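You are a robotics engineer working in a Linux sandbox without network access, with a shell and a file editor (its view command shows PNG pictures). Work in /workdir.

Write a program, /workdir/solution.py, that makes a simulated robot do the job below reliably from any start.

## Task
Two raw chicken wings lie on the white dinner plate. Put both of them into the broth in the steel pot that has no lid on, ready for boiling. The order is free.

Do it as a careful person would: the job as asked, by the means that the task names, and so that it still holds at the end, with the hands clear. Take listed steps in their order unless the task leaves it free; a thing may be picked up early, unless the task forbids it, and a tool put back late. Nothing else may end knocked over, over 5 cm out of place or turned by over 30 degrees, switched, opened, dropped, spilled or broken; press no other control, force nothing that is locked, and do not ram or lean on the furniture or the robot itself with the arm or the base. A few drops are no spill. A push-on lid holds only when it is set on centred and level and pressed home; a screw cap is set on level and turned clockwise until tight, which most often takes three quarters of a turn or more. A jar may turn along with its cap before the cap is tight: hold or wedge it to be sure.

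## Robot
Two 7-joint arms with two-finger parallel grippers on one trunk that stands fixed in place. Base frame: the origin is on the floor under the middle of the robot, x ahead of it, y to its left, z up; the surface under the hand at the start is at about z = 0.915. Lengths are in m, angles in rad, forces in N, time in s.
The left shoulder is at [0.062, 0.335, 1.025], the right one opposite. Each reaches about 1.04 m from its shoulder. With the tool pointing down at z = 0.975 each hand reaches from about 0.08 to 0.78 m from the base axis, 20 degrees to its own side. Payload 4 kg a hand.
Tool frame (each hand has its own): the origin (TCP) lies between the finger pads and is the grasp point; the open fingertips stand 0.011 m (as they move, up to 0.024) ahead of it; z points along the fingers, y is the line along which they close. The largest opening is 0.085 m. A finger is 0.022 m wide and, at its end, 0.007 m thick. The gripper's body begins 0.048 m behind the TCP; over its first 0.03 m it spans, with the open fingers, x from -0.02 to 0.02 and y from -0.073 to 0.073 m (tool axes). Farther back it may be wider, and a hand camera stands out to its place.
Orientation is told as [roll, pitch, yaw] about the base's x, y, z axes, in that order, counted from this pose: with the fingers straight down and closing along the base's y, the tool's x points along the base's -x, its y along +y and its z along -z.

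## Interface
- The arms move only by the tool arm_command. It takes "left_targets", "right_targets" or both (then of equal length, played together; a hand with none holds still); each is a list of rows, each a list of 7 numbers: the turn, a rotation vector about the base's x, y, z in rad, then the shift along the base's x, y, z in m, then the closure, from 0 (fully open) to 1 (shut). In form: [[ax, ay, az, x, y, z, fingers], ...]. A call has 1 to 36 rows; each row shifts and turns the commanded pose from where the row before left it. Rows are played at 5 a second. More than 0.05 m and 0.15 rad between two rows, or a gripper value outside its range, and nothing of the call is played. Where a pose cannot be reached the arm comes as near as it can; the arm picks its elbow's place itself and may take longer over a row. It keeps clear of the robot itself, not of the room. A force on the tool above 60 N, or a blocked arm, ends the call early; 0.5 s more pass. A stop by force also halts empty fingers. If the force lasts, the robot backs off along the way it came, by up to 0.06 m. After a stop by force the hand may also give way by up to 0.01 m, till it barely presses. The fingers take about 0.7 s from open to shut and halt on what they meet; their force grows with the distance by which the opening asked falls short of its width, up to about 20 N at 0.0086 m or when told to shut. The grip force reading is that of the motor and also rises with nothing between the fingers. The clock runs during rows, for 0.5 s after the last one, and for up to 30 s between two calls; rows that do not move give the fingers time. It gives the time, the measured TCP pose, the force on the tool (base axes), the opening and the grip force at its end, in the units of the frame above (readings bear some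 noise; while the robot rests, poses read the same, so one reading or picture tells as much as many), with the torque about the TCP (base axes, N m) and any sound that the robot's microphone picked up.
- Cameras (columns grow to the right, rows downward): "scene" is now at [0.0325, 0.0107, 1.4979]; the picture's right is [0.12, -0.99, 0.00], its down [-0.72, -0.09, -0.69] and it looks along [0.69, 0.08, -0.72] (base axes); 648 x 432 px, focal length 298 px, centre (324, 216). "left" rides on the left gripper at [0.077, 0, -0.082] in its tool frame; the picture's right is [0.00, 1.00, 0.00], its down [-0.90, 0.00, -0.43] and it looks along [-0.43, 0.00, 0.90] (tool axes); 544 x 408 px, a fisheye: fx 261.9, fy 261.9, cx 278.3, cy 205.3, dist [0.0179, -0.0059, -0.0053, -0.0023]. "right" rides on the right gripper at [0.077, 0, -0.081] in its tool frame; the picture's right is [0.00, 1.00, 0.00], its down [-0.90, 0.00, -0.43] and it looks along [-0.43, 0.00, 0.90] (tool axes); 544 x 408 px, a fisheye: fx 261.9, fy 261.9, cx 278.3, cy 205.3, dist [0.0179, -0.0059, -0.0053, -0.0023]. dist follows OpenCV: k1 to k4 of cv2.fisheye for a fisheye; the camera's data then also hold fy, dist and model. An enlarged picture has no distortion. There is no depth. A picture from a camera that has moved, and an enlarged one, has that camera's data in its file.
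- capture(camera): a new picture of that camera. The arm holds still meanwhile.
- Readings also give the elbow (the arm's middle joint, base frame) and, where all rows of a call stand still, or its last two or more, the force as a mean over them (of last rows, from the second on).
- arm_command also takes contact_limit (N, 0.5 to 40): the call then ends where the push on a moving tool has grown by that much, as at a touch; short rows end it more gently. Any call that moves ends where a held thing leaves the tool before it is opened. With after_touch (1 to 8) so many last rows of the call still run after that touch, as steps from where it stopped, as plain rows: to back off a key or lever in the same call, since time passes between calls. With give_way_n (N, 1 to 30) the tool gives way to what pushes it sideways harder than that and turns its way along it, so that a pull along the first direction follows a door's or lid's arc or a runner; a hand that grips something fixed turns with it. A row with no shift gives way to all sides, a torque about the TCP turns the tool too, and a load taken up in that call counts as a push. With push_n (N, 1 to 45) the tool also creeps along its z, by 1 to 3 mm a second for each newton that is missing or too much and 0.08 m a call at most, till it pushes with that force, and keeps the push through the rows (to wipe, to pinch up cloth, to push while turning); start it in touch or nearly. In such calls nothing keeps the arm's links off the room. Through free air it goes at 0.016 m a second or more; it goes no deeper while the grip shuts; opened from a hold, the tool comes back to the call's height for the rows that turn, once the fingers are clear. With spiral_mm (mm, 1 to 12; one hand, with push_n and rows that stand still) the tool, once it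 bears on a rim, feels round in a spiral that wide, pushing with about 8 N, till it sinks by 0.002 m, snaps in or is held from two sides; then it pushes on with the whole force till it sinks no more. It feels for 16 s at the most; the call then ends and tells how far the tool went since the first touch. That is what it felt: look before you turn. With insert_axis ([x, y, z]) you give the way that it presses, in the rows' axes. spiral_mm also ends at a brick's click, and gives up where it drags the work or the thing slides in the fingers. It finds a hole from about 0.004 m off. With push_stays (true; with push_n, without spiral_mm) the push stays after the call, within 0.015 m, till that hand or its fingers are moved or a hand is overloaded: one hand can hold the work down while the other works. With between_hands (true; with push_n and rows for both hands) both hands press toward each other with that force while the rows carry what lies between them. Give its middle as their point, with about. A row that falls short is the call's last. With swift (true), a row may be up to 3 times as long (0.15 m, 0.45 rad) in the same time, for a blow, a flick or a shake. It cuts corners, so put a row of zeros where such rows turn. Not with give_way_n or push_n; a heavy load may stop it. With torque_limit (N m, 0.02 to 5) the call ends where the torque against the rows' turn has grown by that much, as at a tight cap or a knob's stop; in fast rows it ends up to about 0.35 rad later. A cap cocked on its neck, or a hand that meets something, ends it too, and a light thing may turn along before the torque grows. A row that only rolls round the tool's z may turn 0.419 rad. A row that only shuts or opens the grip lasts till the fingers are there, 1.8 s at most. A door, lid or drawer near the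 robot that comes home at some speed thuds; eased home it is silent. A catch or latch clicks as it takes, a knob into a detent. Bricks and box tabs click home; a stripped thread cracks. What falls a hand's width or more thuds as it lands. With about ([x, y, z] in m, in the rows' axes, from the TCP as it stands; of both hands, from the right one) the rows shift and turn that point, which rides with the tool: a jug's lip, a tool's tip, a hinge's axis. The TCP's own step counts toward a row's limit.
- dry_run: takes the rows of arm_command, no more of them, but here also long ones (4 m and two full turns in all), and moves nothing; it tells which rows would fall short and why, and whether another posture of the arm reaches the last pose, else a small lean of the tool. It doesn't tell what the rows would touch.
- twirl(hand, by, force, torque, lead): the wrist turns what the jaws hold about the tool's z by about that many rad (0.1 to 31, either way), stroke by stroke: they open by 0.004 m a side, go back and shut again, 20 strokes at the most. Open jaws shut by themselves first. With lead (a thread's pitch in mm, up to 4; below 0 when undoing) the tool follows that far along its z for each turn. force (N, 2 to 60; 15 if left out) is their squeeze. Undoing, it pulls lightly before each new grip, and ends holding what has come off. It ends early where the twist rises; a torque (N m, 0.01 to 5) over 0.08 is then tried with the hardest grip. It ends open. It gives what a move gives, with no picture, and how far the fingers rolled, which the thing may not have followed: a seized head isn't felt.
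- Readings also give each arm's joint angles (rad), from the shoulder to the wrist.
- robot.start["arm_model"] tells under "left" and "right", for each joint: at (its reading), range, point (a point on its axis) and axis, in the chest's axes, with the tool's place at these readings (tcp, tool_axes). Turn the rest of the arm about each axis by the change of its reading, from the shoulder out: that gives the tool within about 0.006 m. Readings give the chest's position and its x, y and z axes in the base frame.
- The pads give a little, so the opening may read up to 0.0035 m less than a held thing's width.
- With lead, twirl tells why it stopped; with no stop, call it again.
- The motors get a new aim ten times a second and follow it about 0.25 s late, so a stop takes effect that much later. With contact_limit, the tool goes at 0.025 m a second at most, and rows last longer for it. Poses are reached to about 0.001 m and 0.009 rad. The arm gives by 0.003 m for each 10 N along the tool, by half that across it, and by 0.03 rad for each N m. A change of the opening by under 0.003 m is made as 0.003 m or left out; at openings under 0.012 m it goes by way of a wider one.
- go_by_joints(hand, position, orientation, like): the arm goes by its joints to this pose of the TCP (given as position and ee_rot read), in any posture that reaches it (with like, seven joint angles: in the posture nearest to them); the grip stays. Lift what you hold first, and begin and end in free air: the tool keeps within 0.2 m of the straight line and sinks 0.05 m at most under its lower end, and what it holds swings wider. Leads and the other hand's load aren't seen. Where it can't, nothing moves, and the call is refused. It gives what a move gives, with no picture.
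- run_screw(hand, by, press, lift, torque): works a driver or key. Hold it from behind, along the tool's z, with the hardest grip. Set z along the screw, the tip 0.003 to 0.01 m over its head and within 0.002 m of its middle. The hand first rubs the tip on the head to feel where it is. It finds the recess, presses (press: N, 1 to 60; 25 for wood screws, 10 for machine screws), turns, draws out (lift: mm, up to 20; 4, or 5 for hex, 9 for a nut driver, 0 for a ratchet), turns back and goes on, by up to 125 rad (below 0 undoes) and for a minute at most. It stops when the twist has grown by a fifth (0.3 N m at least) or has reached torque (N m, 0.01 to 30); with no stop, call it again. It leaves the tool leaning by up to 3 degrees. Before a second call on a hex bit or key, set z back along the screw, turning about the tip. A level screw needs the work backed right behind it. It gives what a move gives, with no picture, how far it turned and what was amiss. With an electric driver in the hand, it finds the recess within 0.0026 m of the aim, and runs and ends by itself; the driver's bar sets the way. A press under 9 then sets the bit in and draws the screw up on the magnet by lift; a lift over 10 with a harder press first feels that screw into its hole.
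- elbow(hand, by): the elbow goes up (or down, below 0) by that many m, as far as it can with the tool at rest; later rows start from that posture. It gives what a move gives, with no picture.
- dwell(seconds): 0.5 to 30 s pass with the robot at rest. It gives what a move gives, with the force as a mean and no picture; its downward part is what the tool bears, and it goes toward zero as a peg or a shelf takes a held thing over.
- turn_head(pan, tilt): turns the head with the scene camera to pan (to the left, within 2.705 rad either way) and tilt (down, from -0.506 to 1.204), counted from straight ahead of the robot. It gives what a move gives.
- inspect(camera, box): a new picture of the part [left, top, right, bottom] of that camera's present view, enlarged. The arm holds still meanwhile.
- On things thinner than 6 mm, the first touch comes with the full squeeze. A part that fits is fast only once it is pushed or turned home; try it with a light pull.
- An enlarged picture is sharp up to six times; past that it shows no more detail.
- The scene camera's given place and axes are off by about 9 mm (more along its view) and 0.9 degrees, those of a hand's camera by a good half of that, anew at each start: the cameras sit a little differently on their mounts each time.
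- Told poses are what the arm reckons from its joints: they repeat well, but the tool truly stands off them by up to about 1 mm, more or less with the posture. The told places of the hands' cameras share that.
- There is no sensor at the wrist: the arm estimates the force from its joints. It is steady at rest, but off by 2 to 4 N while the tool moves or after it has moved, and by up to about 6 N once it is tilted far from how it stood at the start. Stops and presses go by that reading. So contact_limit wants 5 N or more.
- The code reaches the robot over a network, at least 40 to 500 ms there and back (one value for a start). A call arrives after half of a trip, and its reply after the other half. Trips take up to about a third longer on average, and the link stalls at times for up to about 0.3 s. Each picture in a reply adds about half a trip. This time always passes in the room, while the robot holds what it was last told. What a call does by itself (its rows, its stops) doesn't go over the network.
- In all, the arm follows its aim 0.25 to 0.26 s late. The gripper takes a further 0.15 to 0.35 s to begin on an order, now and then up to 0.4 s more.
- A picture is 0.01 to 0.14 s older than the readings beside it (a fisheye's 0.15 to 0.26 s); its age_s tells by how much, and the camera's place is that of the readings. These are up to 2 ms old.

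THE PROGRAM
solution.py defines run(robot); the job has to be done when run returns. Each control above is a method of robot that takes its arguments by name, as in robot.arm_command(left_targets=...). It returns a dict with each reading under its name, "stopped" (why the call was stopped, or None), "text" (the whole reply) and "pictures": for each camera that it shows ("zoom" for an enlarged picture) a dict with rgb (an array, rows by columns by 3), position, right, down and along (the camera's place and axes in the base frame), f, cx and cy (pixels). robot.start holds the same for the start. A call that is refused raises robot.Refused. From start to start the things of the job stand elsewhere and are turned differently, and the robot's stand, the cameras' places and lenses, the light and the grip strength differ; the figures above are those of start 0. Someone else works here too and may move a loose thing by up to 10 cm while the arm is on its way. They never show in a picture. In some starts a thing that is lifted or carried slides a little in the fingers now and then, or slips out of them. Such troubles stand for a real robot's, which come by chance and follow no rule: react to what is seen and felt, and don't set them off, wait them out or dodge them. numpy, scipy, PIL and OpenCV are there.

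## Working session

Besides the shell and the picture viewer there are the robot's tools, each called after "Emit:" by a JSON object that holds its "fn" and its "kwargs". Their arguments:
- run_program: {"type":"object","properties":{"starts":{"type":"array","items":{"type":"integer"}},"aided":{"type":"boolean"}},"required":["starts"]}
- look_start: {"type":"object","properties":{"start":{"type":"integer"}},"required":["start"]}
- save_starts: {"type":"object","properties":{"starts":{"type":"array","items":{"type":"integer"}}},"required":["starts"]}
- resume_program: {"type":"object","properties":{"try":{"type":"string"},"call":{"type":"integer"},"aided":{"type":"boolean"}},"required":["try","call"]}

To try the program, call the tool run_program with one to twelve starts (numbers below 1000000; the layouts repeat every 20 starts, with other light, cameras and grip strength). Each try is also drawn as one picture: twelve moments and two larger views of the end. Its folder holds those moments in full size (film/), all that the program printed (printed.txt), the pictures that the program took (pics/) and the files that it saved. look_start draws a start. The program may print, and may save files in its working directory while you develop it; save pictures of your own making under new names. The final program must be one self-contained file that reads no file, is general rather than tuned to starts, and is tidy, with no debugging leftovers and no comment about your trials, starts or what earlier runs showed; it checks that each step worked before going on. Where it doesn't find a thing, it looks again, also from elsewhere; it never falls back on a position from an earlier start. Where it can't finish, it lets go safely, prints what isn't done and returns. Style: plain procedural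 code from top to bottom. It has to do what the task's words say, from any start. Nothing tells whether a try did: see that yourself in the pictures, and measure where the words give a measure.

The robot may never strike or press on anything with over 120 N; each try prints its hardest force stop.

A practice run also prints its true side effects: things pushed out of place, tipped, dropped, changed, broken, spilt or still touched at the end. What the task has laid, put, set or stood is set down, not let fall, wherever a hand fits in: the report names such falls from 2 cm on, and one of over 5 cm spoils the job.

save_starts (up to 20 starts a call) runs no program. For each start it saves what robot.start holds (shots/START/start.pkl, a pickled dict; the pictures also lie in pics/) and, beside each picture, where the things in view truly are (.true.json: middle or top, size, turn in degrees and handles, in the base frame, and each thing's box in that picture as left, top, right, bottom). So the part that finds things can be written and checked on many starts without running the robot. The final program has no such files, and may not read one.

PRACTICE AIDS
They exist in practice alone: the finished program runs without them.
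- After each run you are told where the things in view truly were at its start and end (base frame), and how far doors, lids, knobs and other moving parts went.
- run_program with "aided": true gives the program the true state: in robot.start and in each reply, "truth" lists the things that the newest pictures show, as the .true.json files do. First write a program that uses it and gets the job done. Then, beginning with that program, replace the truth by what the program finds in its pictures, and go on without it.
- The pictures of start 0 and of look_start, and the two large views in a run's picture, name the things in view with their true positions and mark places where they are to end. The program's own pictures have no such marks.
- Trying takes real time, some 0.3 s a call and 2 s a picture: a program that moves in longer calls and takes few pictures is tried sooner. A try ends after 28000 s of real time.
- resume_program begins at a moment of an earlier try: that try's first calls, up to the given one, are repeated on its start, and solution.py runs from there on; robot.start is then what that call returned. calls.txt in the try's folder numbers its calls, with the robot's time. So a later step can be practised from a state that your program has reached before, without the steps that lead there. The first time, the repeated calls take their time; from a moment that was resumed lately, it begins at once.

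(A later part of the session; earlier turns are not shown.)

View /workdir/pics/m1.png

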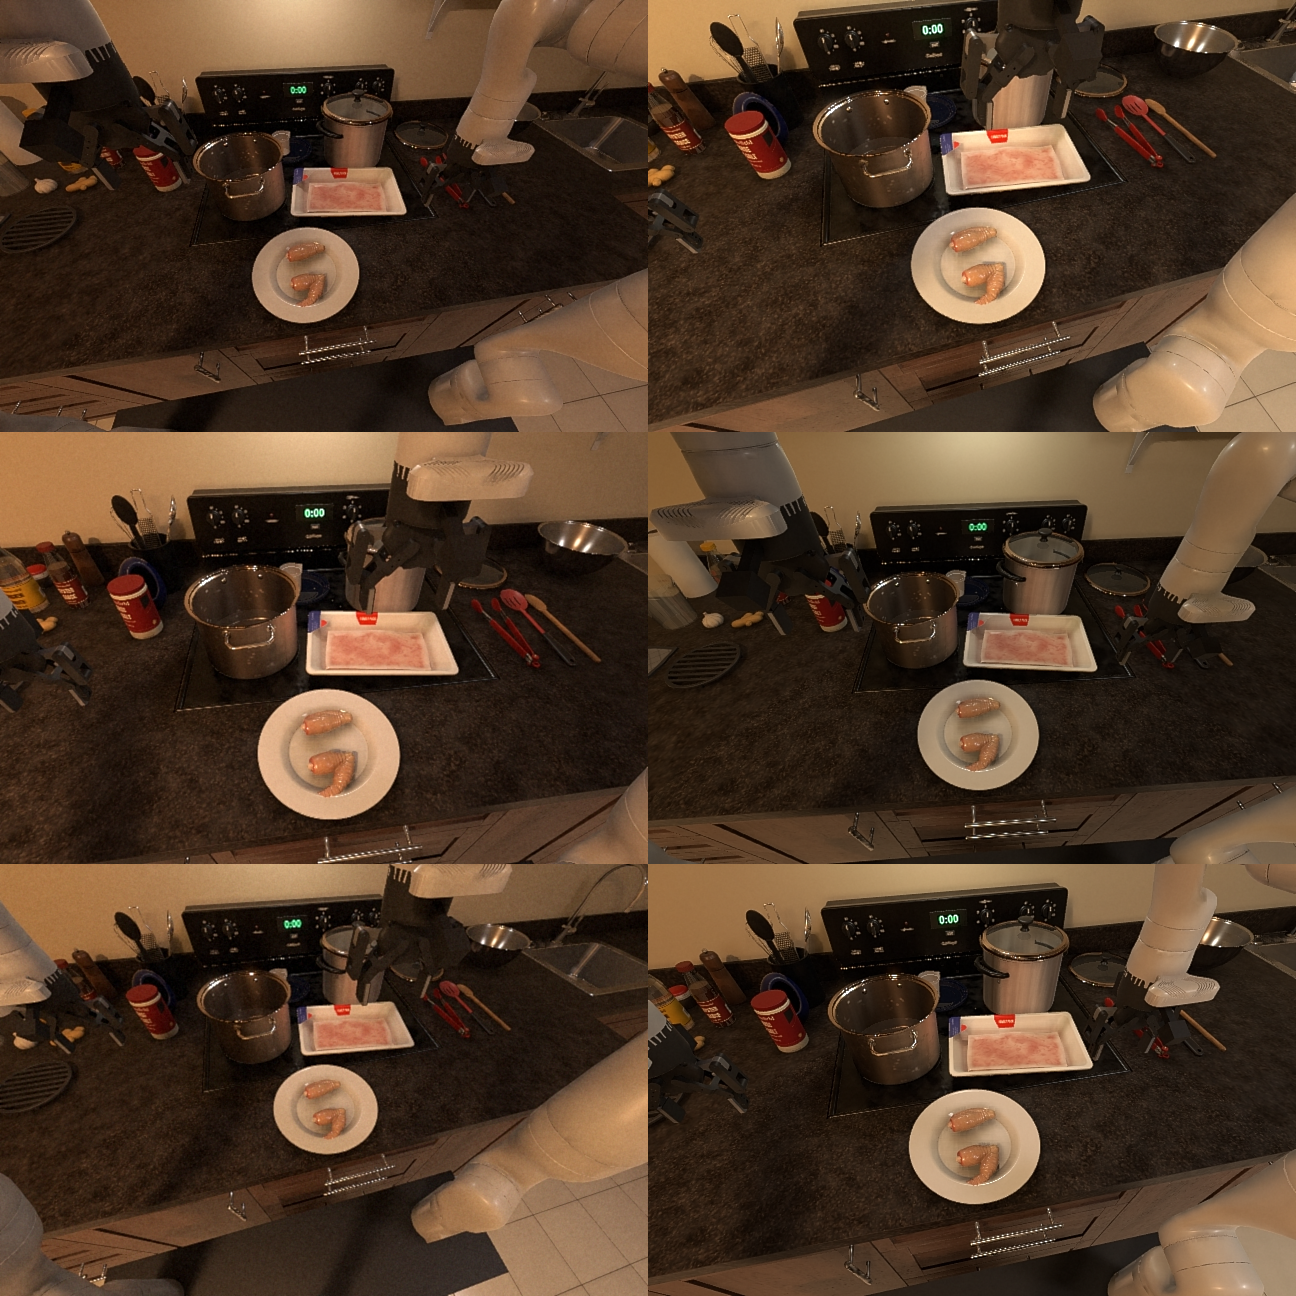

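View /workdir/pics/m2.png

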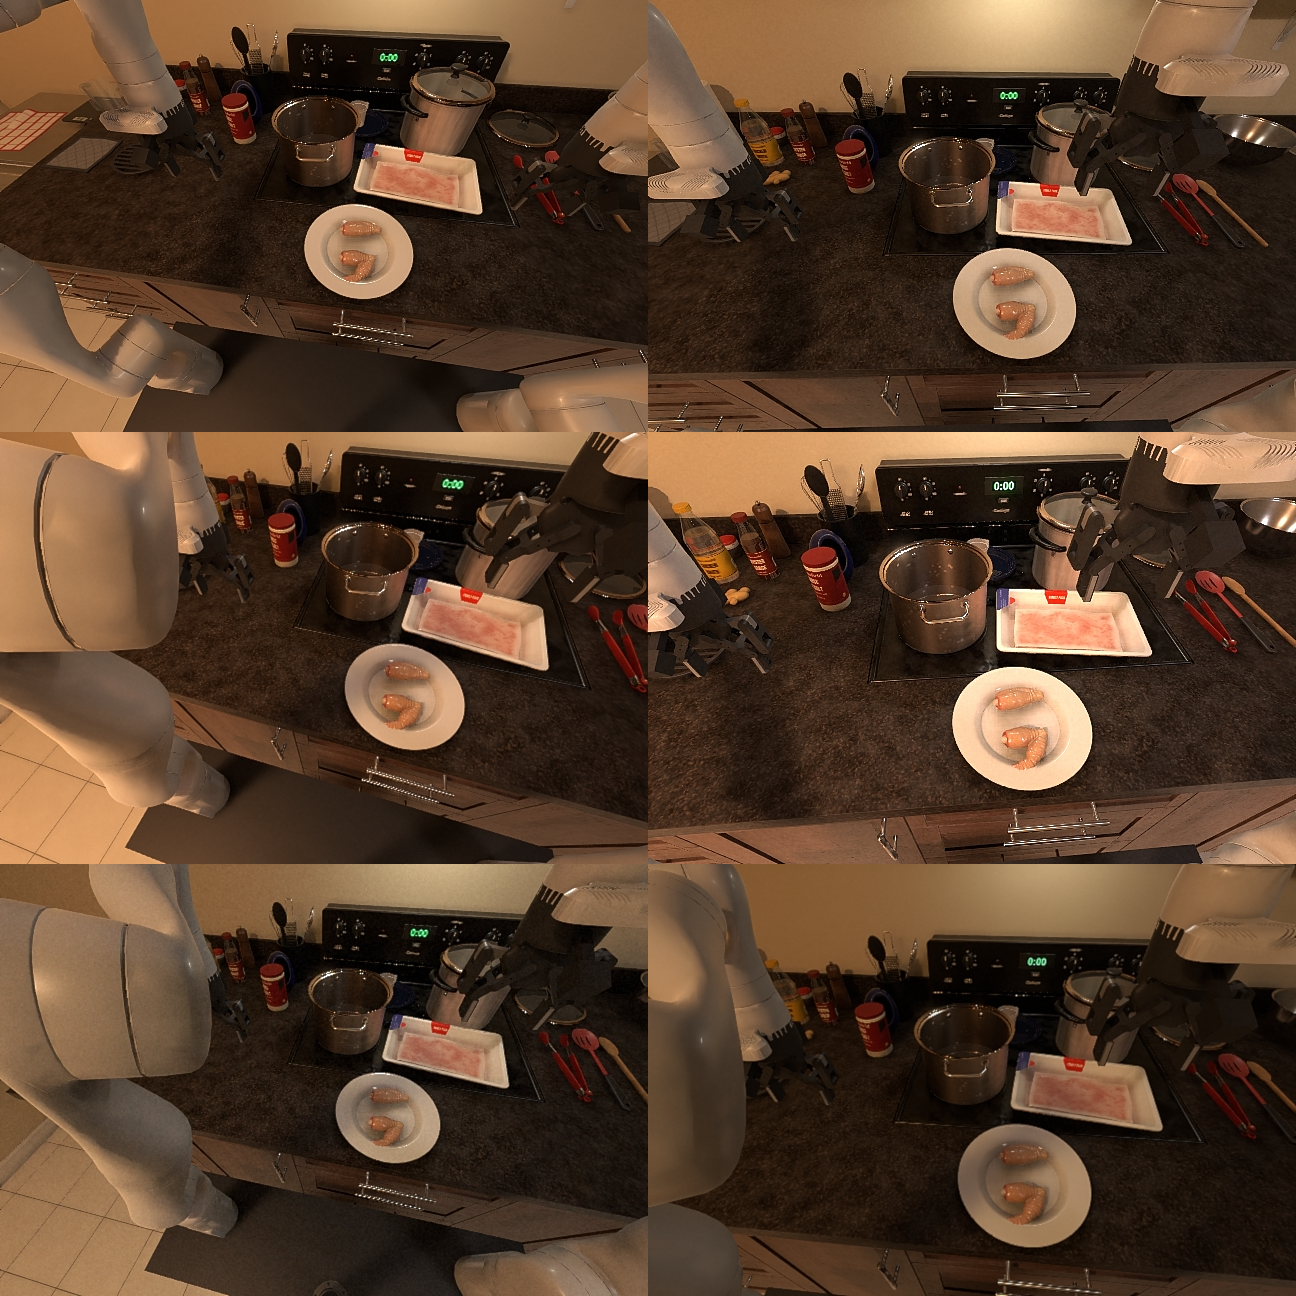

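```bash
cd /workdir; mkdir -p dev; cat > solution.py <<'EOF'
import numpy as np, pickle
from scipy.spatial.transform import Rotation as Rot

def move(robot, st, hand, pos, rot=None, grip=0.0, **kw):
    p0=np.array(st[hand+'_position']); r0=Rot.from_euler('xyz',st[hand+'_ee_rot'])
    rv=np.zeros(3) if rot is None else (rot*r0.inv()).as_rotvec()
    d=np.array(pos)-p0
    n=int(max(1,np.ceil(np.linalg.norm(d)/0.035),np.ceil(np.linalg.norm(rv)/0.12)))
    rows=[list(rv/n)+list(d/n)+[grip]]*n
    r=robot.arm_command(**{hand+'_targets':rows},**kw)
    print(r['text']); print(list(r.keys()), list(r.get('pictures',{}).keys()))
    return r

def run(robot):
    st=robot.start
    r=robot.inspect(camera='scene',box=[280,240,440,380]); print(r['text'], {k:v for k,v in r['pictures']['zoom'].items() if k!='rgb'})
    r=robot.inspect(camera='scene',box=[240,110,380,240])
    st=move(robot,st,'left',[0.36,-0.02,1.15])
    r=robot.capture(camera='left'); print(r['text'])
    st=move(robot,st,'left',[0.40,-0.02,1.05])
    r=robot.capture(camera='left')
    r=robot.inspect(camera='left',box=[150,50,400,300]); print({k:v for k,v in r['pictures']['zoom'].items() if k!='rgb'})
    st=move(robot,st,'left',[0.45,0.05,1.22])
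    print(robot.dry_run(left_targets=[[0,0,0,0.23,0.083,-0.05,0]])['text'])
    st=move(robot,st,'left',[0.65,0.133,1.20],Rot.from_euler('y',-0.35))
    r=robot.capture(camera='left')
    r=robot.capture(camera='scene')
    st=move(robot,st,'right',[0.45,-0.25,1.20],Rot.from_euler('x',1.2))
    r=robot.capture(camera='right')
    print(r.get('truth'))
EOF
```

```text
(no output)
```

Emit:
{"fn": "run_program", "kwargs": {"starts": [0], "aided": true}}

```text
start 0: the program ran to its end; ended at 17 s after 14 calls; force stops 0; side effects: none; picture: runs/003_start0/film.png
truly, at the start (base frame, m): chicken wing middle [0.414, -0.02, 0.938]; stock pot middle [0.68, 0.133, 1.003], turned -90.0 degrees; chicken wing middle [0.317, -0.022, 0.936]; foam meat tray middle [0.623, -0.181, 0.938], turned -97.0 degrees; soaked meat pad middle [0.622, -0.183, 0.922], its own corners [[0.566, -0.041, 0.921], [0.529, -0.297, 0.921], [0.669, -0.32, 0.928], [0.708, -0.068, 0.925]], 100% lying open; dinner plate middle [0.36, -0.02, 0.927], turned -90.0 degrees; tongs middle [0.656, -0.545, 0.93], turned 0.0 degrees; top pantry drawers pan drawer middle [0.447, -0.08, 0.782], slid to 0.0 (shut 0.0, open 0.475)
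truly, at the end (base frame, m): chicken wing middle [0.414, -0.02, 0.938]; stock pot middle [0.68, 0.133, 1.003], turned -90.0 degrees; chicken wing middle [0.317, -0.022, 0.936]; foam meat tray middle [0.623, -0.181, 0.938], turned -97.0 degrees; soaked meat pad middle [0.622, -0.183, 0.922], its own corners [[0.566, -0.041, 0.921], [0.529, -0.297, 0.921], [0.669, -0.32, 0.928], [0.708, -0.068, 0.925]], 100% lying open; salt canister lid middle [0.789, 0.427, 1.06], turned -28.0 degrees; dinner plate middle [0.36, -0.02, 0.927], turned -90.0 degrees; left rear knob middle [1.033, 0.16, 1.121], turned to 180.0 degrees (shut 180.0, open 0.0); red salt canister middle [0.789, 0.427, 0.989], turned -28.0 degrees; plastic measuring cup middle [0.936, 0.015, 0.957], turned -90.0 degrees; left front knob middle [1.033, 0.232, 1.121], turned to 180.0 degrees (shut 180.0, open 0.0); blue plastic lid middle [0.936, -0.008, 0.925], turned -90.0 degrees; tongs middle [0.656, -0.545, 0.93], turned 0.0 degrees; soup pot lid middle [0.863, -0.26, 1.141], turned -90.0 degrees; wire skimmer middle [1.021, 0.375, 1.054], turned -168.0 degrees; black mixing paddle middle [0.965, 0.429, 1.073], turned -98.0 degrees
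truly, parts that move: top pantry drawers pan drawer slides from 0 (shut) to 475 (open) mm: 0 at the start, 0 to 0 on the way, 0 at the end; left rear knob turns from 180 (shut) to 0 (open) degrees: 180 at the start, 180 to 180 on the way, 180 at the end; left front knob turns from 180 (shut) to 0 (open) degrees: 180 at the start, 180 to 180 on the way, 180 at the end
1.057], [0.53, 0.116, 1.057]]}, {'name': 'chicken wing', 'centre': [0.317, -0.022, 0.936], 'corners': [[0.342, -0.053, 0.933], [0.32, 0.023, 0.944], [0.271, -0.014, 0.936], [0.333, -0.066, 0.933]], 'top_z': 0.956}, {'name': 'foam meat tray', 'centre': [0.623, -0.181, 0.938], 'size': [0.35, 0.232, 0.045], 'yaw': -97.0, 'tilt': 0, 'foot_top_z': [0.915, 0.96]}, {'name': 'soaked meat pad', 'centre': [0.622, -0.183, 0.922], 'corners': [[0.708, -0.068, 0.925], [0.566, -0.041, 0.921], [0.529, -0.297, 0.921], [0.669, -0.32, 0.928]], 'top_z': 0.928, 'own_corners': [[0.566, -0.041, 0.921], [0.529, -0.297, 0.921], [0.669, -0.32, 0.928], [0.708, -0.068, 0.925]], 'lies_open': 1.0}, {'name': 'salt canister lid', 'centre': [0.789, 0.427, 1.06], 'size': [0.082, 0.082, 0.012], 'yaw': -28.0, 'tilt': 0, 'foot_top_z': [1.054, 1.066]}, {'name': 'dinner plate', 'centre': [0.36, -0.02, 0.927], 'size': [0.27, 0.266, 0.025], 'yaw': -90.0, 'tilt': 0, 'foot_top_z': [0.915, 0.94]}, {'name': 'left rear knob', 'centre': [1.033, 0.16, 1.121], 'handles': [[1.025, 0.16, 1.122]], 'moves': 'turns', 'axis': [-0.99, 0.0, 0.12], 'pivot': [1.043, 0.16, 1.119], 'now': 180.0, 'shut_open': [180.0, 0.0]}, {'name': 'red salt canister', 'centre': [0.789, 0.427, 0.989], 'size': [0.082, 0.082, 0.148], 'yaw': -28.0, 'tilt': 0, 'foot_top_z': [0.915, 1.063]}, {'name': 'plastic measuring cup', 'centre': [0.936, 0.015, 0.957], 'size': [0.069, 0.067, 0.077],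 'yaw': -90.0, 'tilt': 0, 'foot_top_z': [0.919, 0.996]}, {'name': 'left front knob', 'centre': [1.033, 0.232, 1.121], 'handles': [[1.025, 0.232, 1.122]], 'moves': 'turns', 'axis': [-0.99, 0.0, 0.12], 'pivot': [1.043, 0.232, 1.119], 'now': 180.0, 'shut_open': [180.0, 0.0]}, {'name': 'blue plastic lid', 'centre': [0.936, -0.008, 0.925], 'size': [0.196, 0.193, 0.021], 'yaw': -90.0, 'tilt': 0, 'foot_top_z': [0.915, 0.936]}, {'name': 'tongs', 'centre': [0.656, -0.545, 0.93], 'size': [0.269, 0.045, 0.03], 'yaw': 0.0, 'tilt': 0, 'foot_top_z': [0.915, 0.945], 'handles': [[0.624, -0.56, 0.93]]}, {'name': 'soup pot lid', 'centre': [0.863, -0.26, 1.141], 'size': [0.243, 0.243, 0.061], 'yaw': -90.0, 'tilt': 0, 'foot_top_z': [1.111, 1.172], 'handles': [[0.863, -0.26, 1.164]]}, {'name': 'wire skimmer', 'centre': [1.021, 0.375, 1.054], 'size': [0.08, 0.015, 0.29], 'yaw': -168.0, 'tilt': 23, 'foot_top_z': [0.916, 1.192]}, {'name': 'black mixing paddle', 'centre': [0.965, 0.429, 1.073], 'size': [0.056, 0.01, 0.303], 'yaw': -98.0, 'tilt': 8, 'foot_top_z': [0.923, 1.224]}]
```

```bash
cd /workdir/runs/003_start0; ls -R .; cat calls.txt | cut -c1-200; cut -c1-400 printed.txt | grep -v -E "chest|head pan|torque"
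```

```text
.:
calls.txt
film
film.png
pics
printed.txt
solution.py

./film:
00_0s.png
01_0s.png
02_6s.png
03_6s.png
04_6s.png
05_12s.png
06_12s.png
07_13s.png
08_13s.png
09_13s.png
10_17s.png
11_17s.png

./pics:
000_left.json
000_left.png
000_right.json
000_right.png
000_scene.json
000_scene.png
001_zoom.json
001_zoom.png
002_zoom.json
002_zoom.png
004_left.json
004_left.png
007_left.json
007_left.png
008_zoom.json
008_zoom.png
013_left.json
013_left.png
014_scene.json
014_scene.png
016_right.json
016_right.png
1 0.2 s inspect
2 0.8 s inspect
3 3.7 s arm_command
4 4.1 s capture
5 5.9 s arm_command
6 6.3 s capture
7 6.9 s inspect
8 9.2 s arm_command
9 9.6 s dry_run
10 12.2 s arm_command
11 12.6 s capture
12 13.2 s capture
13 15.8 s arm_command
14 16.2 s capture
3.09 times; it has an f, cx and cy of its own {'position': array([0.0325, 0.0107, 1.4979]), 'right': array([ 0.1202, -0.9927,  0.    ]), 'down': array([-0.7166, -0.0868, -0.692 ]), 'along': array([ 0.687 ,  0.0832, -0.7219]), 'f': 919.0, 'cx': 212.9, 'cy': -74.1, 'age_s': 0.03}
t: 3.7
left_position: [0.3593, -0.0199, 1.1496]
left_ee_rot: [0.0, 0.0, -0.002]
left_force: [-1.0, 1.5, 1.0]
left_opening: 0.0851
left_finger_force: 0.0
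left_joint angles: [0.742, 0.372, -0.199, 1.075, 0.073, 1.702, 2.224]
left_elbow: [0.1751, 0.2321, 1.417]
right_position: [0.3737, -0.3356, 1.1292]
right_ee_rot: [0.002, 0.0, 0.0]
right_force: [-0.1, -0.2, -0.2]
right_opening: 0.0851
right_finger_force: 0.0
right_joint angles: [-1.881, -0.312, -1.396, 1.569, -0.311, 1.627, -2.665]
right_elbow: [0.0909, -0.1979, 1.4231]
left joints allow a turn about the tool's z of: [0.873, -5.934]
taken
t: 5.9
left_position: [0.4, -0.0196, 1.0497]
left_ee_rot: [0.0, 0.002, 0.0]
left_force: [-0.6, -0.9, 2.2]
left_opening: 0.0851
left_finger_force: 0.0
left_joint angles: [0.696, 0.442, -0.161, 1.283, 0.068, 1.422, 2.29]
left_elbow: [0.2012, 0.2192, 1.4062]
right_position: [0.3736, -0.3356, 1.1293]
right_ee_rot: [0.002, 0.0, 0.0]
right_force: [-0.2, 0.1, 0.0]
right_opening: 0.0851
right_finger_force: 0.1
right_joint angles: [-1.881, -0.312, -1.396, 1.569, -0.311, 1.627, -2.665]
right_elbow: [0.0909, -0.1979, 1.4231]
left joints allow a turn about the tool's z of: [0.873, -6.283]
{'position': array([ 0.3243, -0.0203,  1.1307]), 'right': array([ 9.0e-04,  1.0e+00, -1.7e-03]), 'down': array([ 0.9024, -0.    ,  0.4309]), 'along': array([ 0.4309, -0.0019, -0.9024]), 'f': 460.3, 'cx': 280.4, 'cy': 347.1, 'age_s': 0.22}
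t: 9.2
left_position: [0.45, 0.0497, 1.2211]
left_ee_rot: [-0.003, -0.002, 0.0]
left_force: [0.4, -0.4, 0.2]
left_opening: 0.0851
left_finger_force: 0.0
left_joint angles: [0.559, 0.485, -0.154, 0.653, 0.077, 2.004, 2.48]
left_elbow: [0.229, 0.2309, 1.397]
right_position: [0.3737, -0.3356, 1.1292]
right_ee_rot: [0.002, -0.002, 0.0]
right_force: [0.1, 0.5, 0.4]
right_opening: 0.0851
right_finger_force: 0.0
right_joint angles: [-1.88, -0.312, -1.396, 1.569, -0.311, 1.627, -2.665]
right_elbow: [0.0909, -0.1979, 1.4231]
left joints allow a turn about the tool's z of: [0.698, -5.76]
left hand would fall short: row 1 (row 1: joint 6 at its end (1 is at the shoulder); short by 0.175 m and 0.0 rad; no clear posture reaches the last pose from here; it does with the tool turned by [0.0, -0.524, 0.0] rad about the base axes)
t: 12.2
left_position: [0.65, 0.1336, 1.2001]
left_ee_rot: [0.002, -0.349, 0.002]
left_force: [-1.0, 0.2, 1.6]
left_opening: 0.0851
left_finger_force: 0.1
left_joint angles: [0.363, 0.579, -0.063, 0.623, 0.173, 1.616, 2.766]
left_elbow: [0.2771, 0.2541, 1.377]
right_position: [0.3737, -0.3355, 1.1293]
right_ee_rot: [0.002, 0.0, 0.0]
right_force: [0.3, 0.8, 0.6]
right_opening: 0.0851
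right_finger_force: 0.0
right_joint angles: [-1.881, -0.312, -1.396, 1.569, -0.311, 1.627, -2.665]
right_elbow: [0.0909, -0.1979, 1.4231]
left joints allow a turn about the tool's z of: [0.349, -6.109]
t: 15.8
left_position: [0.6498, 0.1333, 1.2003]
left_ee_rot: [0.0, -0.351, 0.002]
left_force: [-1.7, -0.1, 0.9]
left_opening: 0.0851
left_finger_force: 0.1
left_joint angles: [0.363, 0.578, -0.063, 0.625, 0.173, 1.614, 2.766]
left_elbow: [0.2761, 0.2541, 1.377]
right_position: [0.4322, -0.2679, 1.184]
right_ee_rot: [0.925, 0.0, -0.005]
right_force: [-1.8, -0.3, -2.6]
right_opening: 0.0851
right_finger_force: 0.0
right_joint angles: [-3.056, -0.346, -2.288, 1.494, -0.962, 2.051, -2.492]
right_elbow: [0.205, -0.3021, 1.4189]
right hand out of reach, approached as far as the arm can: row 8 (row 8: joint 1, 6 at its end (1 is at the shoulder); short by 0.003 m and 0.035 rad)
right joints allow a turn about the tool's z of: [0.524, -5.411]
[{'name': 'chicken wing', 'centre': [0.414, -0.02, 0.938], 'corners': [[0.425, -0.078, 0.934], [0.431, 0.017, 0.933], [0.387, 0.021, 0.938], [0.416, -0.079, 0.932]], 'top_z': 0.96}, {'name': 'stock pot', 'centre': [0.68, 0.133, 1.003], 'size': [0.255, 0.32, 0.175], 'yaw': -90.0, 'tilt': 0, 'foot_top_z': [0.915, 1.09], 'handles': [[0.83, 0.15, 1.057], [0.53, 0.116, 1.057]]}, {'name': 'chicken wing'
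```

View /workdir/runs/003_start0/film.png

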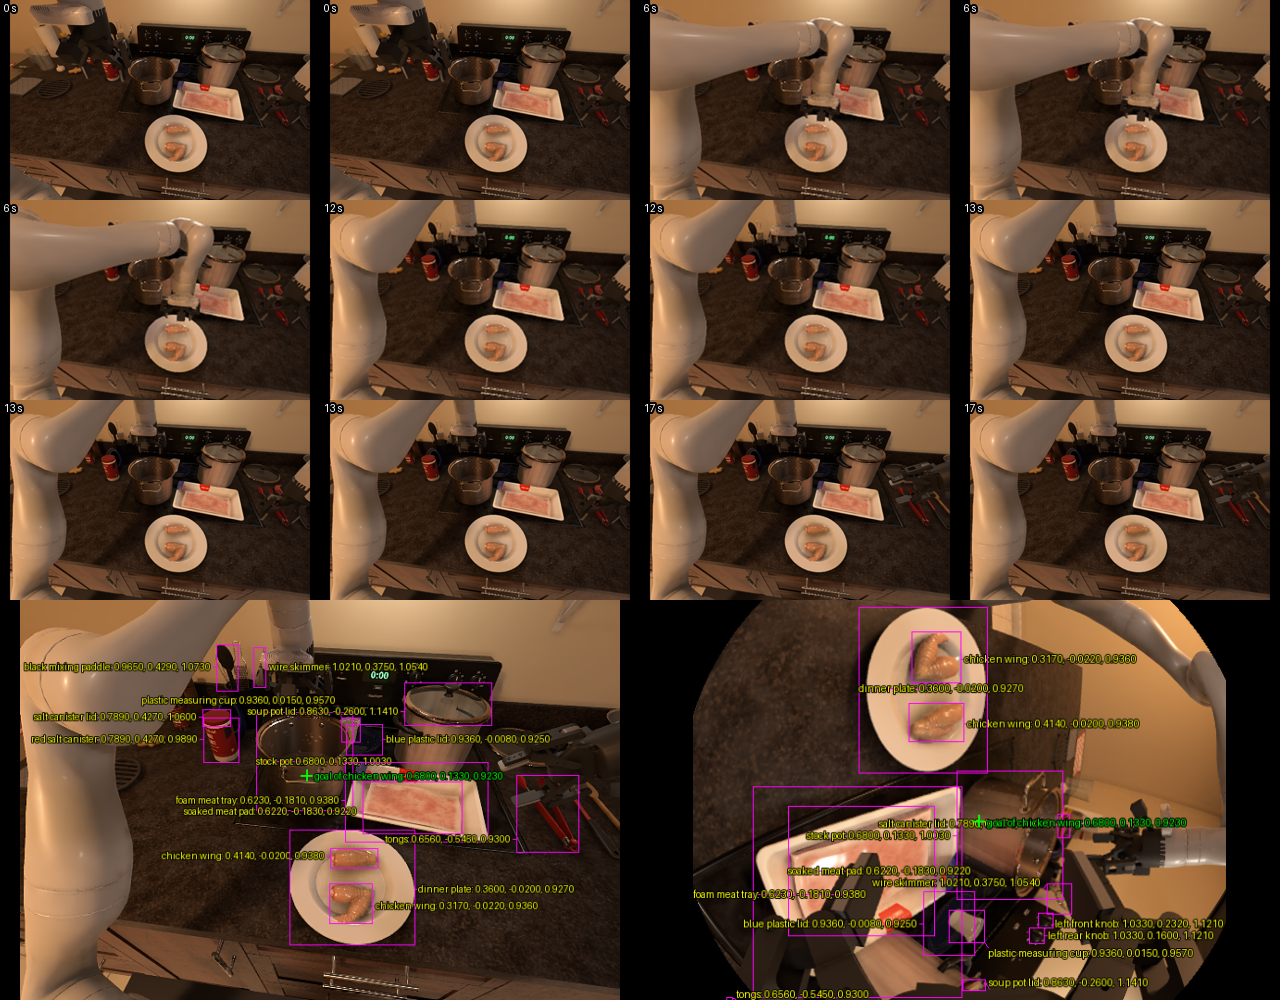

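```bash
cd /workdir; cat > dev/mont.py <<'EOF'
import sys, cv2, numpy as np
def mont(files,out,cols=3,w=544,h=408,gamma=1.0):
    ims=[]
    for f in files:
        im=cv2.imread(f) if isinstance(f,str) else f
        s=min(w/im.shape[1],h/im.shape[0])
        im=cv2.resize(im,None,fx=s,fy=s,interpolation=cv2.INTER_AREA if s<1 else cv2.INTER_CUBIC)
        if gamma!=1: im=(255*(im/255.)**gamma).astype(np.uint8)
        c=np.zeros((h,w,3),np.uint8); c[:im.shape[0],:im.shape[1]]=im[:h,:w]
        if isinstance(f,str): cv2.putText(c,'/'.join(f.split('/')[-3::2]),(3,12),0,0.4,(0,255,255),1)
        ims.append(c)
    while len(ims)%cols: ims.append(ims[0]*0)
    cv2.imwrite(out,np.vstack([np.hstack(ims[i:i+cols]) for i in range(0,len(ims),cols)]))
if __name__=='__main__':
    mont(sys.argv[5:],sys.argv[1],int(sys.argv[2]),int(sys.argv[3]),int(sys.argv[3])*3//4,float(sys.argv[4]))
EOF
P=runs/003_start0/pics; python3 dev/mont.py pics/a.png 3 544 0.8 $P/001_zoom.png $P/002_zoom.png $P/004_left.png $P/007_left.png $P/008_zoom.png $P/013_left.png; python3 -c "
import cv2
for n in ['001_zoom','002_zoom','008_zoom']: print(cv2.imread('$P/'+n+'.png').shape)
im=cv2.imread('$P/016_right.png'); im=cv2.resize(im[150:330,300:544],None,fx=5,fy=5,interpolation=cv2.INTER_CUBIC); cv2.imwrite('pics/b.png',(255*(im/255.)**0.6).astype('uint8'))"
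```

```text
(432, 648, 3)
(432, 648, 3)
(544, 544, 3)
```

View /workdir/pics/a.png

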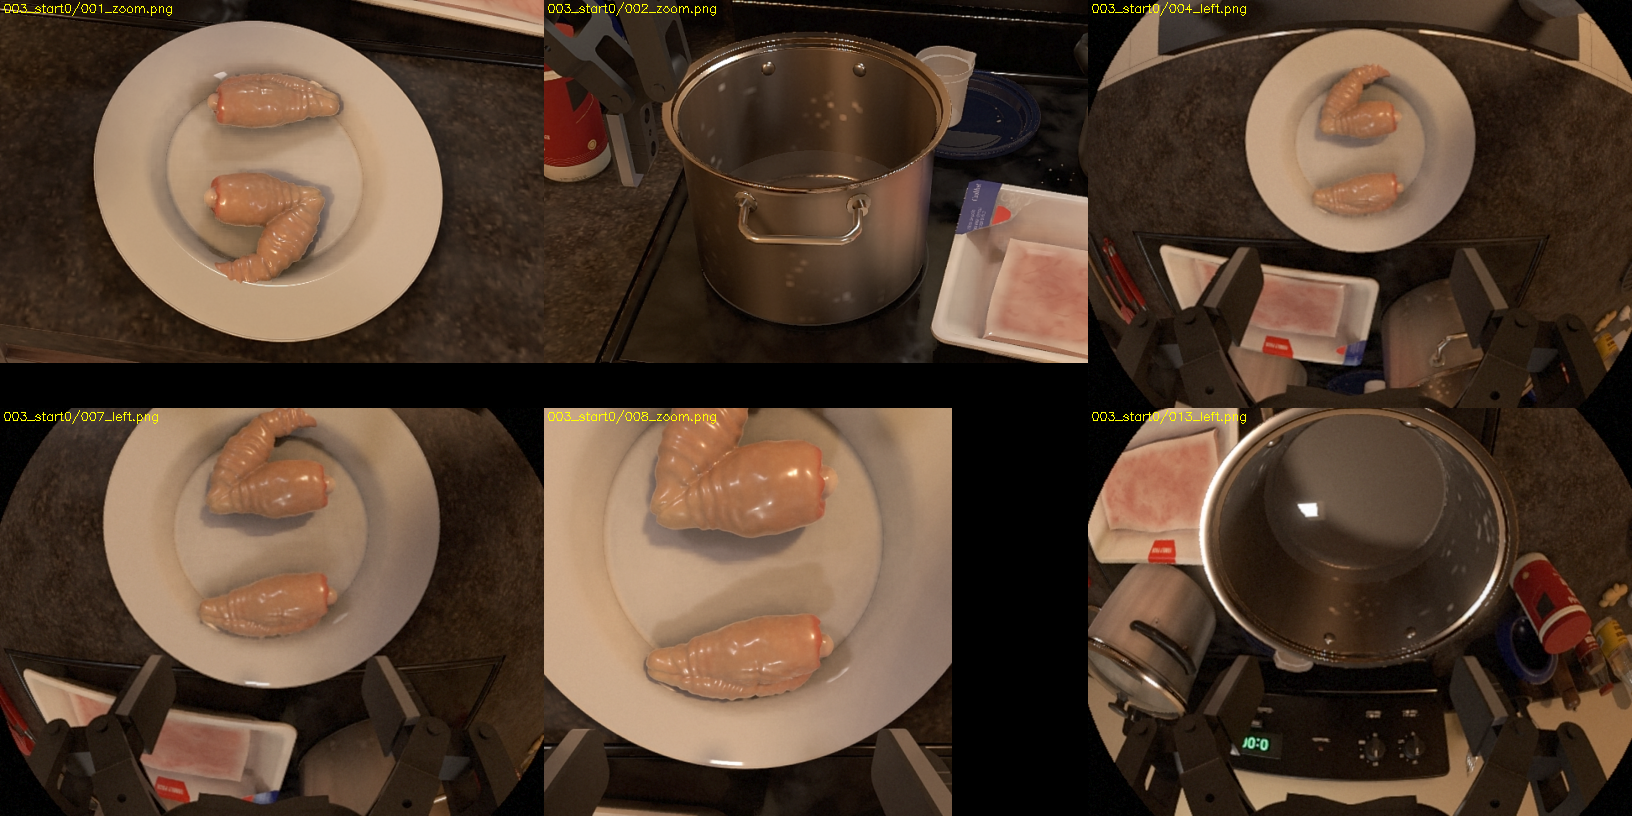

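View /workdir/pics/b.png

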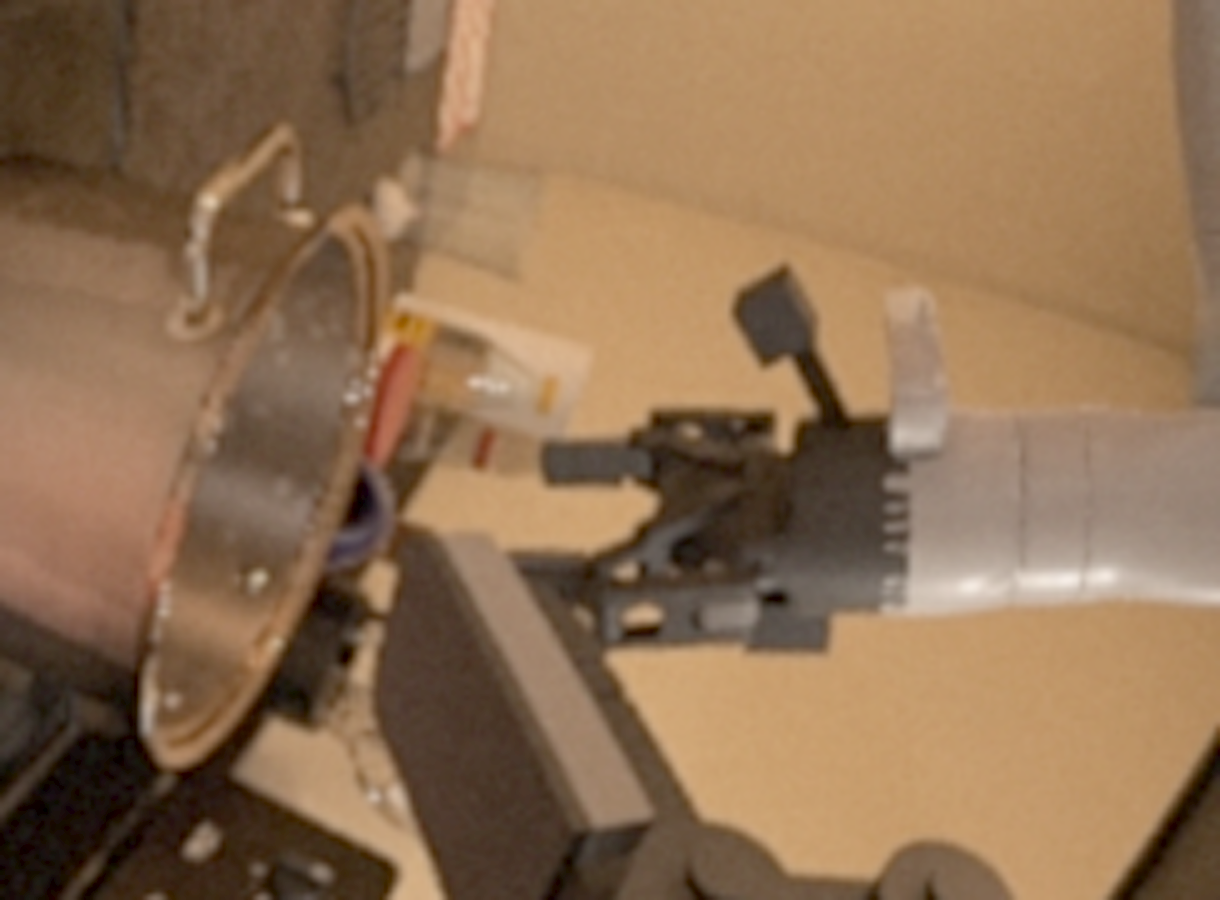

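```bash
cd /workdir; cat > solution.py <<'EOF'
import numpy as np, pickle
from scipy.spatial.transform import Rotation as Rot

def move(robot, st, hand, pos, rot=None, grip=0.0, **kw):
    p0=np.array(st[hand+'_position']); r0=Rot.from_euler('xyz',st[hand+'_ee_rot'])
    rv=np.zeros(3) if rot is None else (rot*r0.inv()).as_rotvec()
    d=np.array(pos)-p0
    n=int(max(1,np.ceil(np.linalg.norm(d)/0.035),np.ceil(np.linalg.norm(rv)/0.12)))
    rows=[list(rv/n)+list(d/n)+[grip]]*n
    r=robot.arm_command(**{hand+'_targets':rows},**kw)
    print({k:v for k,v in r.items() if k.startswith(hand)}, r['text'].split('right_elbow')[1])
    return r
LOG=[]
def shot(robot,st,cam,box=None):
    r=robot.inspect(camera=cam,box=box) if box else robot.capture(camera=cam)
    LOG.append((list(r['pictures'].values())[0],{k:v for k,v in st.items() if k!='pictures'}))
    print(list(r.keys()))

def run(robot):
    st=robot.start
    r=robot.turn_head(pan=0.15,tilt=0.35); print(r['text'], r.keys())
    tilt=Rot.from_euler('y',-0.35)
    for yaw,g in [(1.5708,0),(3.1416,0),(3.1416,0.35),(3.1416,0.55),(4.7124,0.55)]:
        st=move(robot,st,'left',[0.55,0.08,1.22],tilt*Rot.from_euler('z',yaw),g)
        st=move(robot,st,'left',[0.55,0.08,1.22],tilt*Rot.from_euler('z',yaw),g)
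        shot(robot,st,'scene',[224,130,424,280])
        shot(robot,st,'left')
    st=move(robot,st,'left',[0.64,0.133,1.22],tilt*Rot.from_euler('z',3.1416),0)
    shot(robot,st,'left')
    st=move(robot,st,'left',[0.68,0.133,1.15],tilt*Rot.from_euler('z',3.1416),0)
    shot(robot,st,'left')
    st=move(robot,st,'left',[0.68,0.133,1.15],tilt*Rot.from_euler('z',1.57),0)
    shot(robot,st,'left')
    st=move(robot,st,'left',[0.68,0.133,1.15],tilt*Rot.from_euler('z',0),0)
    shot(robot,st,'left')
    r=robot.turn_head(pan=0.15,tilt=0.7)
    shot(robot,st,'scene',[260,150,390,270])
    pickle.dump(LOG,open('log.pkl','wb'))
EOF
```

```text
(no output)
```

Emit:
{"fn": "run_program", "kwargs": {"starts": [0]}}

```text
start 0: the program ran to its end; ended at 44 s after 31 calls; force stops 0; side effects: none; picture: runs/004_start0/film.png
truly, at the start (base frame, m): chicken wing middle [0.414, -0.02, 0.938]; stock pot middle [0.68, 0.133, 1.003], turned -90.0 degrees; chicken wing middle [0.317, -0.022, 0.936]; foam meat tray middle [0.623, -0.181, 0.938], turned -97.0 degrees; soaked meat pad middle [0.622, -0.183, 0.922], its own corners [[0.566, -0.041, 0.921], [0.529, -0.297, 0.921], [0.669, -0.32, 0.928], [0.708, -0.068, 0.925]], 100% lying open; dinner plate middle [0.36, -0.02, 0.927], turned -90.0 degrees; tongs middle [0.656, -0.545, 0.93], turned 0.0 degrees; top pantry drawers pan drawer middle [0.447, -0.08, 0.782], slid to 0.0 (shut 0.0, open 0.475)
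truly, at the end (base frame, m): chicken wing middle [0.414, -0.02, 0.938]; stock pot middle [0.68, 0.133, 1.003], turned -90.0 degrees; chicken wing middle [0.317, -0.022, 0.936]; salt canister lid middle [0.789, 0.427, 1.06], turned -28.0 degrees; plastic measuring cup middle [0.936, 0.015, 0.957], turned -90.0 degrees; foam meat tray middle [0.623, -0.181, 0.938], turned -97.0 degrees; left rear knob middle [1.033, 0.16, 1.121], turned to 180.0 degrees (shut 180.0, open 0.0); red salt canister middle [0.789, 0.427, 0.989], turned -28.0 degrees; soaked meat pad middle [0.622, -0.183, 0.922], its own corners [[0.566, -0.041, 0.921], [0.529, -0.297, 0.921], [0.669, -0.32, 0.928], [0.708, -0.068, 0.925]], 100% lying open; left front knob middle [1.033, 0.232, 1.121], turned to 180.0 degrees (shut 180.0, open 0.0); blue plastic lid middle [0.936, -0.008, 0.925], turned -90.0 degrees; dinner plate middle [0.36, -0.02, 0.927], turned -90.0 degrees; tongs middle [0.656, -0.545, 0.93], turned 0.0 degrees; wire skimmer middle [1.021, 0.375, 1.054], turned -168.0 degrees; black mixing paddle middle [0.965, 0.429, 1.073], turned -98.0 degrees; blue ceramic salt pig middle [0.895, 0.442, 0.996], turned -90.0 degrees
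truly, parts that move: top pantry drawers pan drawer slides from 0 (shut) to 475 (open) mm: 0 at the start, 0 to 0 on the way, 0 at the end; left rear knob turns from 180 (shut) to 0 (open) degrees: 180 at the start, 180 to 180 on the way, 180 at the end; left front knob turns from 180 (shut) to 0 (open) degrees: 180 at the start, 180 to 180 on the way, 180 at the end
nger_force': 0.1, 'left_joint angles': [0.52, 0.572, 0.389, 0.578, -0.133, 1.677, -0.257], 'left_elbow': [0.263, 0.221, 1.377], "left joints allow a turn about the tool's z of": [3.491, -2.967]} : [0.0909, -0.1979, 1.4231]
left joints allow a turn about the tool's z of: [3.491, -2.967]
chest position: [-0.0001, -0.0001, 1.0248]
chest axes: [[1.0, 0.0, 0.0], [0.0, 1.0, 0.0], [0.0, 0.0, 1.0]]
head pan, tilt: [0.152, 0.351]
['stopped', 'text', 'taken', 'pictures']
{'left_position': [0.6798, 0.1336, 1.1508], 'left_ee_rot': [0.002, 0.351, 3.14], 'left_force': [-0.4, 0.7, 0.6], 'left_torque': [-0.03, 0.26, -0.12], 'left_opening': 0.0848, 'left_finger_force': 0.0, 'left_joint angles': [0.503, 0.623, 0.375, 0.726, -0.14, 1.48, -0.241], 'left_elbow': [0.2799, 0.2161, 1.3652], "left joints allow a turn about the tool's z of": [3.491, -2.967]} : [0.0909, -0.1979, 1.4231]
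left joints allow a turn about the tool's z of: [3.491, -2.967]
chest position: [-0.0002, -0.0001, 1.0248]
chest axes: [[1.0, 0.0, 0.0], [0.0, 1.0, 0.0], [0.0, 0.0, 1.0]]
head pan, tilt: [0.152, 0.351]
['stopped', 'text', 'taken', 'pictures']
{'left_position': [0.6798, 0.1333, 1.1489], 'left_ee_rot': [-0.353, -0.002, 1.573], 'left_force': [0.0, -0.8, -0.2], 'left_torque': [0.19, 0.01, 0.09], 'left_opening': 0.0848, 'left_finger_force': 0.0, 'left_joint angles': [0.414, 0.614, 0.124, 0.728, 0.042, 1.468, 1.248], 'left_elbow': [0.2851, 0.2368, 1.3681], "left joints allow a turn about the tool's z of": [1.92, -4.538]} : [0.0909, -0.1979, 1.4231]
left joints allow a turn about the tool's z of: [1.92, -4.538]
chest position: [-0.0001, -0.0001, 1.0248]
chest axes: [[1.0, 0.0, 0.0], [0.0, 1.0, 0.0], [0.0, 0.0, 1.0]]
head pan, tilt: [0.152, 0.351]
['stopped', 'text', 'taken', 'pictures']
{'left_position': [0.6803, 0.1332, 1.1505], 'left_ee_rot': [0.001, -0.351, -0.004], 'left_force': [-1.2, -1.0, 0.3], 'left_torque': [0.26, -0.15, -0.15], 'left_opening': 0.0848, 'left_finger_force': 0.1, 'left_joint angles': [0.304, 0.628, -0.166, 0.707, 0.241, 1.489, 2.742], 'left_elbow': [0.297, 0.262, 1.3659], "left joints allow a turn about the tool's z of": [0.349, -6.109]} : [0.0909, -0.1979, 1.4231]
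left joints allow a turn about the tool's z of: [0.349, -6.109]
chest position: [-0.0001, -0.0001, 1.0248]
chest axes: [[1.0, 0.0, 0.0], [0.0, 1.0, 0.0], [0.0, 0.0, 1.0]]
head pan, tilt: [0.152, 0.351]
['stopped', 'text', 'taken', 'pictures']
['stopped', 'text', '3.60 times; it has an f, cx and cy of its own', 'pictures']
```

```bash
cd /workdir; ls runs/004_start0; cat > dev/geo.py <<'EOF'
import numpy as np, cv2
from scipy.spatial.transform import Rotation as Rot
DOWN=np.diag([-1.,1,-1])
def toolR(rpy): return Rot.from_euler('xyz',rpy).as_matrix()@DOWN
def project(pic,P):
    P=np.asarray(P,float)-pic['position']
    x,y,z=P@pic['right'],P@pic['down'],P@pic['along']
    if pic.get('model')=='fisheye':
        r=np.hypot(x,y)+1e-12; t=np.arctan2(r,z); k=pic['dist']
        td=t*(1+k[0]*t**2+k[1]*t**4+k[2]*t**6+k[3]*t**8)
        return np.stack([pic['cx']+pic['f']*td*x/r,pic['cy']+pic['fy']*td*y/r],-1)
    return np.stack([pic['cx']+pic['f']*x/z,pic['cy']+pic['f']*y/z],-1)
def resample(pic,origin,a,b,ra,rb,res):
    A,B=np.meshgrid(np.arange(ra[0],ra[1],res),np.arange(rb[0],rb[1],res))
    uv=project(pic,np.asarray(origin)+A[...,None]*np.asarray(a)+B[...,None]*np.asarray(b)).astype(np.float32)
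    return cv2.remap(pic['rgb'][...,::-1].copy(),uv[...,0],uv[...,1],cv2.INTER_CUBIC)
def grid(im,ra,rb,res,step=0.02):
    im=im.copy(); o=im.copy()
    for v in np.arange(np.ceil(ra[0]/step)*step,ra[1],step):
        u=int(round((v-ra[0])/res)); cv2.line(o,(u,0),(u,im.shape[0]),(0,255,0),1); cv2.putText(im,f'{v*100:.0f}',(u+1,10),0,0.35,(0,255,255),1)
    for v in np.arange(np.ceil(rb[0]/step)*step,rb[1],step):
        u=int(round((v-rb[0])/res)); cv2.line(o,(0,u),(im.shape[1],u),(0,255,0),1); cv2.putText(im,f'{v*100:.0f}',(0,u-1),0,0.35,(0,255,255),1)
    return cv2.addWeighted(im,0.75,o,0.25,0)
def gam(im,g=0.6): return (255*(im/255.)**g).astype(np.uint8)
EOF
cat > dev/t1.py <<'EOF'
import pickle,sys; sys.path.insert(0,'dev')
from geo import *
L=pickle.load(open('runs/004_start0/log.pkl','rb'))
out=[]
for i,ax in [(0,0),(2,1),(4,1),(6,1),(8,0)]:
    pic,st=L[i]; R=toolR(st['left_ee_rot']); print(st['left_position'],st['left_ee_rot'],st['left_opening'])
    ra,rb=(-0.13,0.13),(-0.21,0.04)
    out.append(grid(gam(resample(pic,st['left_position'],R[:,ax],R[:,2],ra,rb,0.0005)),ra,rb,0.0005))
out.append(out[0]*0)
cv2.imwrite('pics/a.png',np.vstack([np.hstack(out[:3]),np.hstack(out[3:])]))
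from mont import mont
mont([L[i][0]['rgb'][...,::-1].copy() for i in (7,10,11,12,13,14)],'pics/b.png',3,gamma=0.7)
EOF
python3 dev/t1.py
```

```text
calls.txt
film
film.png
log.pkl
pics
printed.txt
solution.py
[0.5501, 0.0795, 1.2196] [-0.351, 0.0, 1.569] 0.0851
[0.55, 0.0804, 1.2193] [-0.002, 0.351, 3.137] 0.0851
[0.5504, 0.0798, 1.2203] [0.009, 0.353, -3.135] 0.0551
[0.5506, 0.0806, 1.2195] [-0.002, 0.351, 3.137] 0.0383
[0.5503, 0.0803, 1.2199] [0.347, 0.0, -1.571] 0.0383
```

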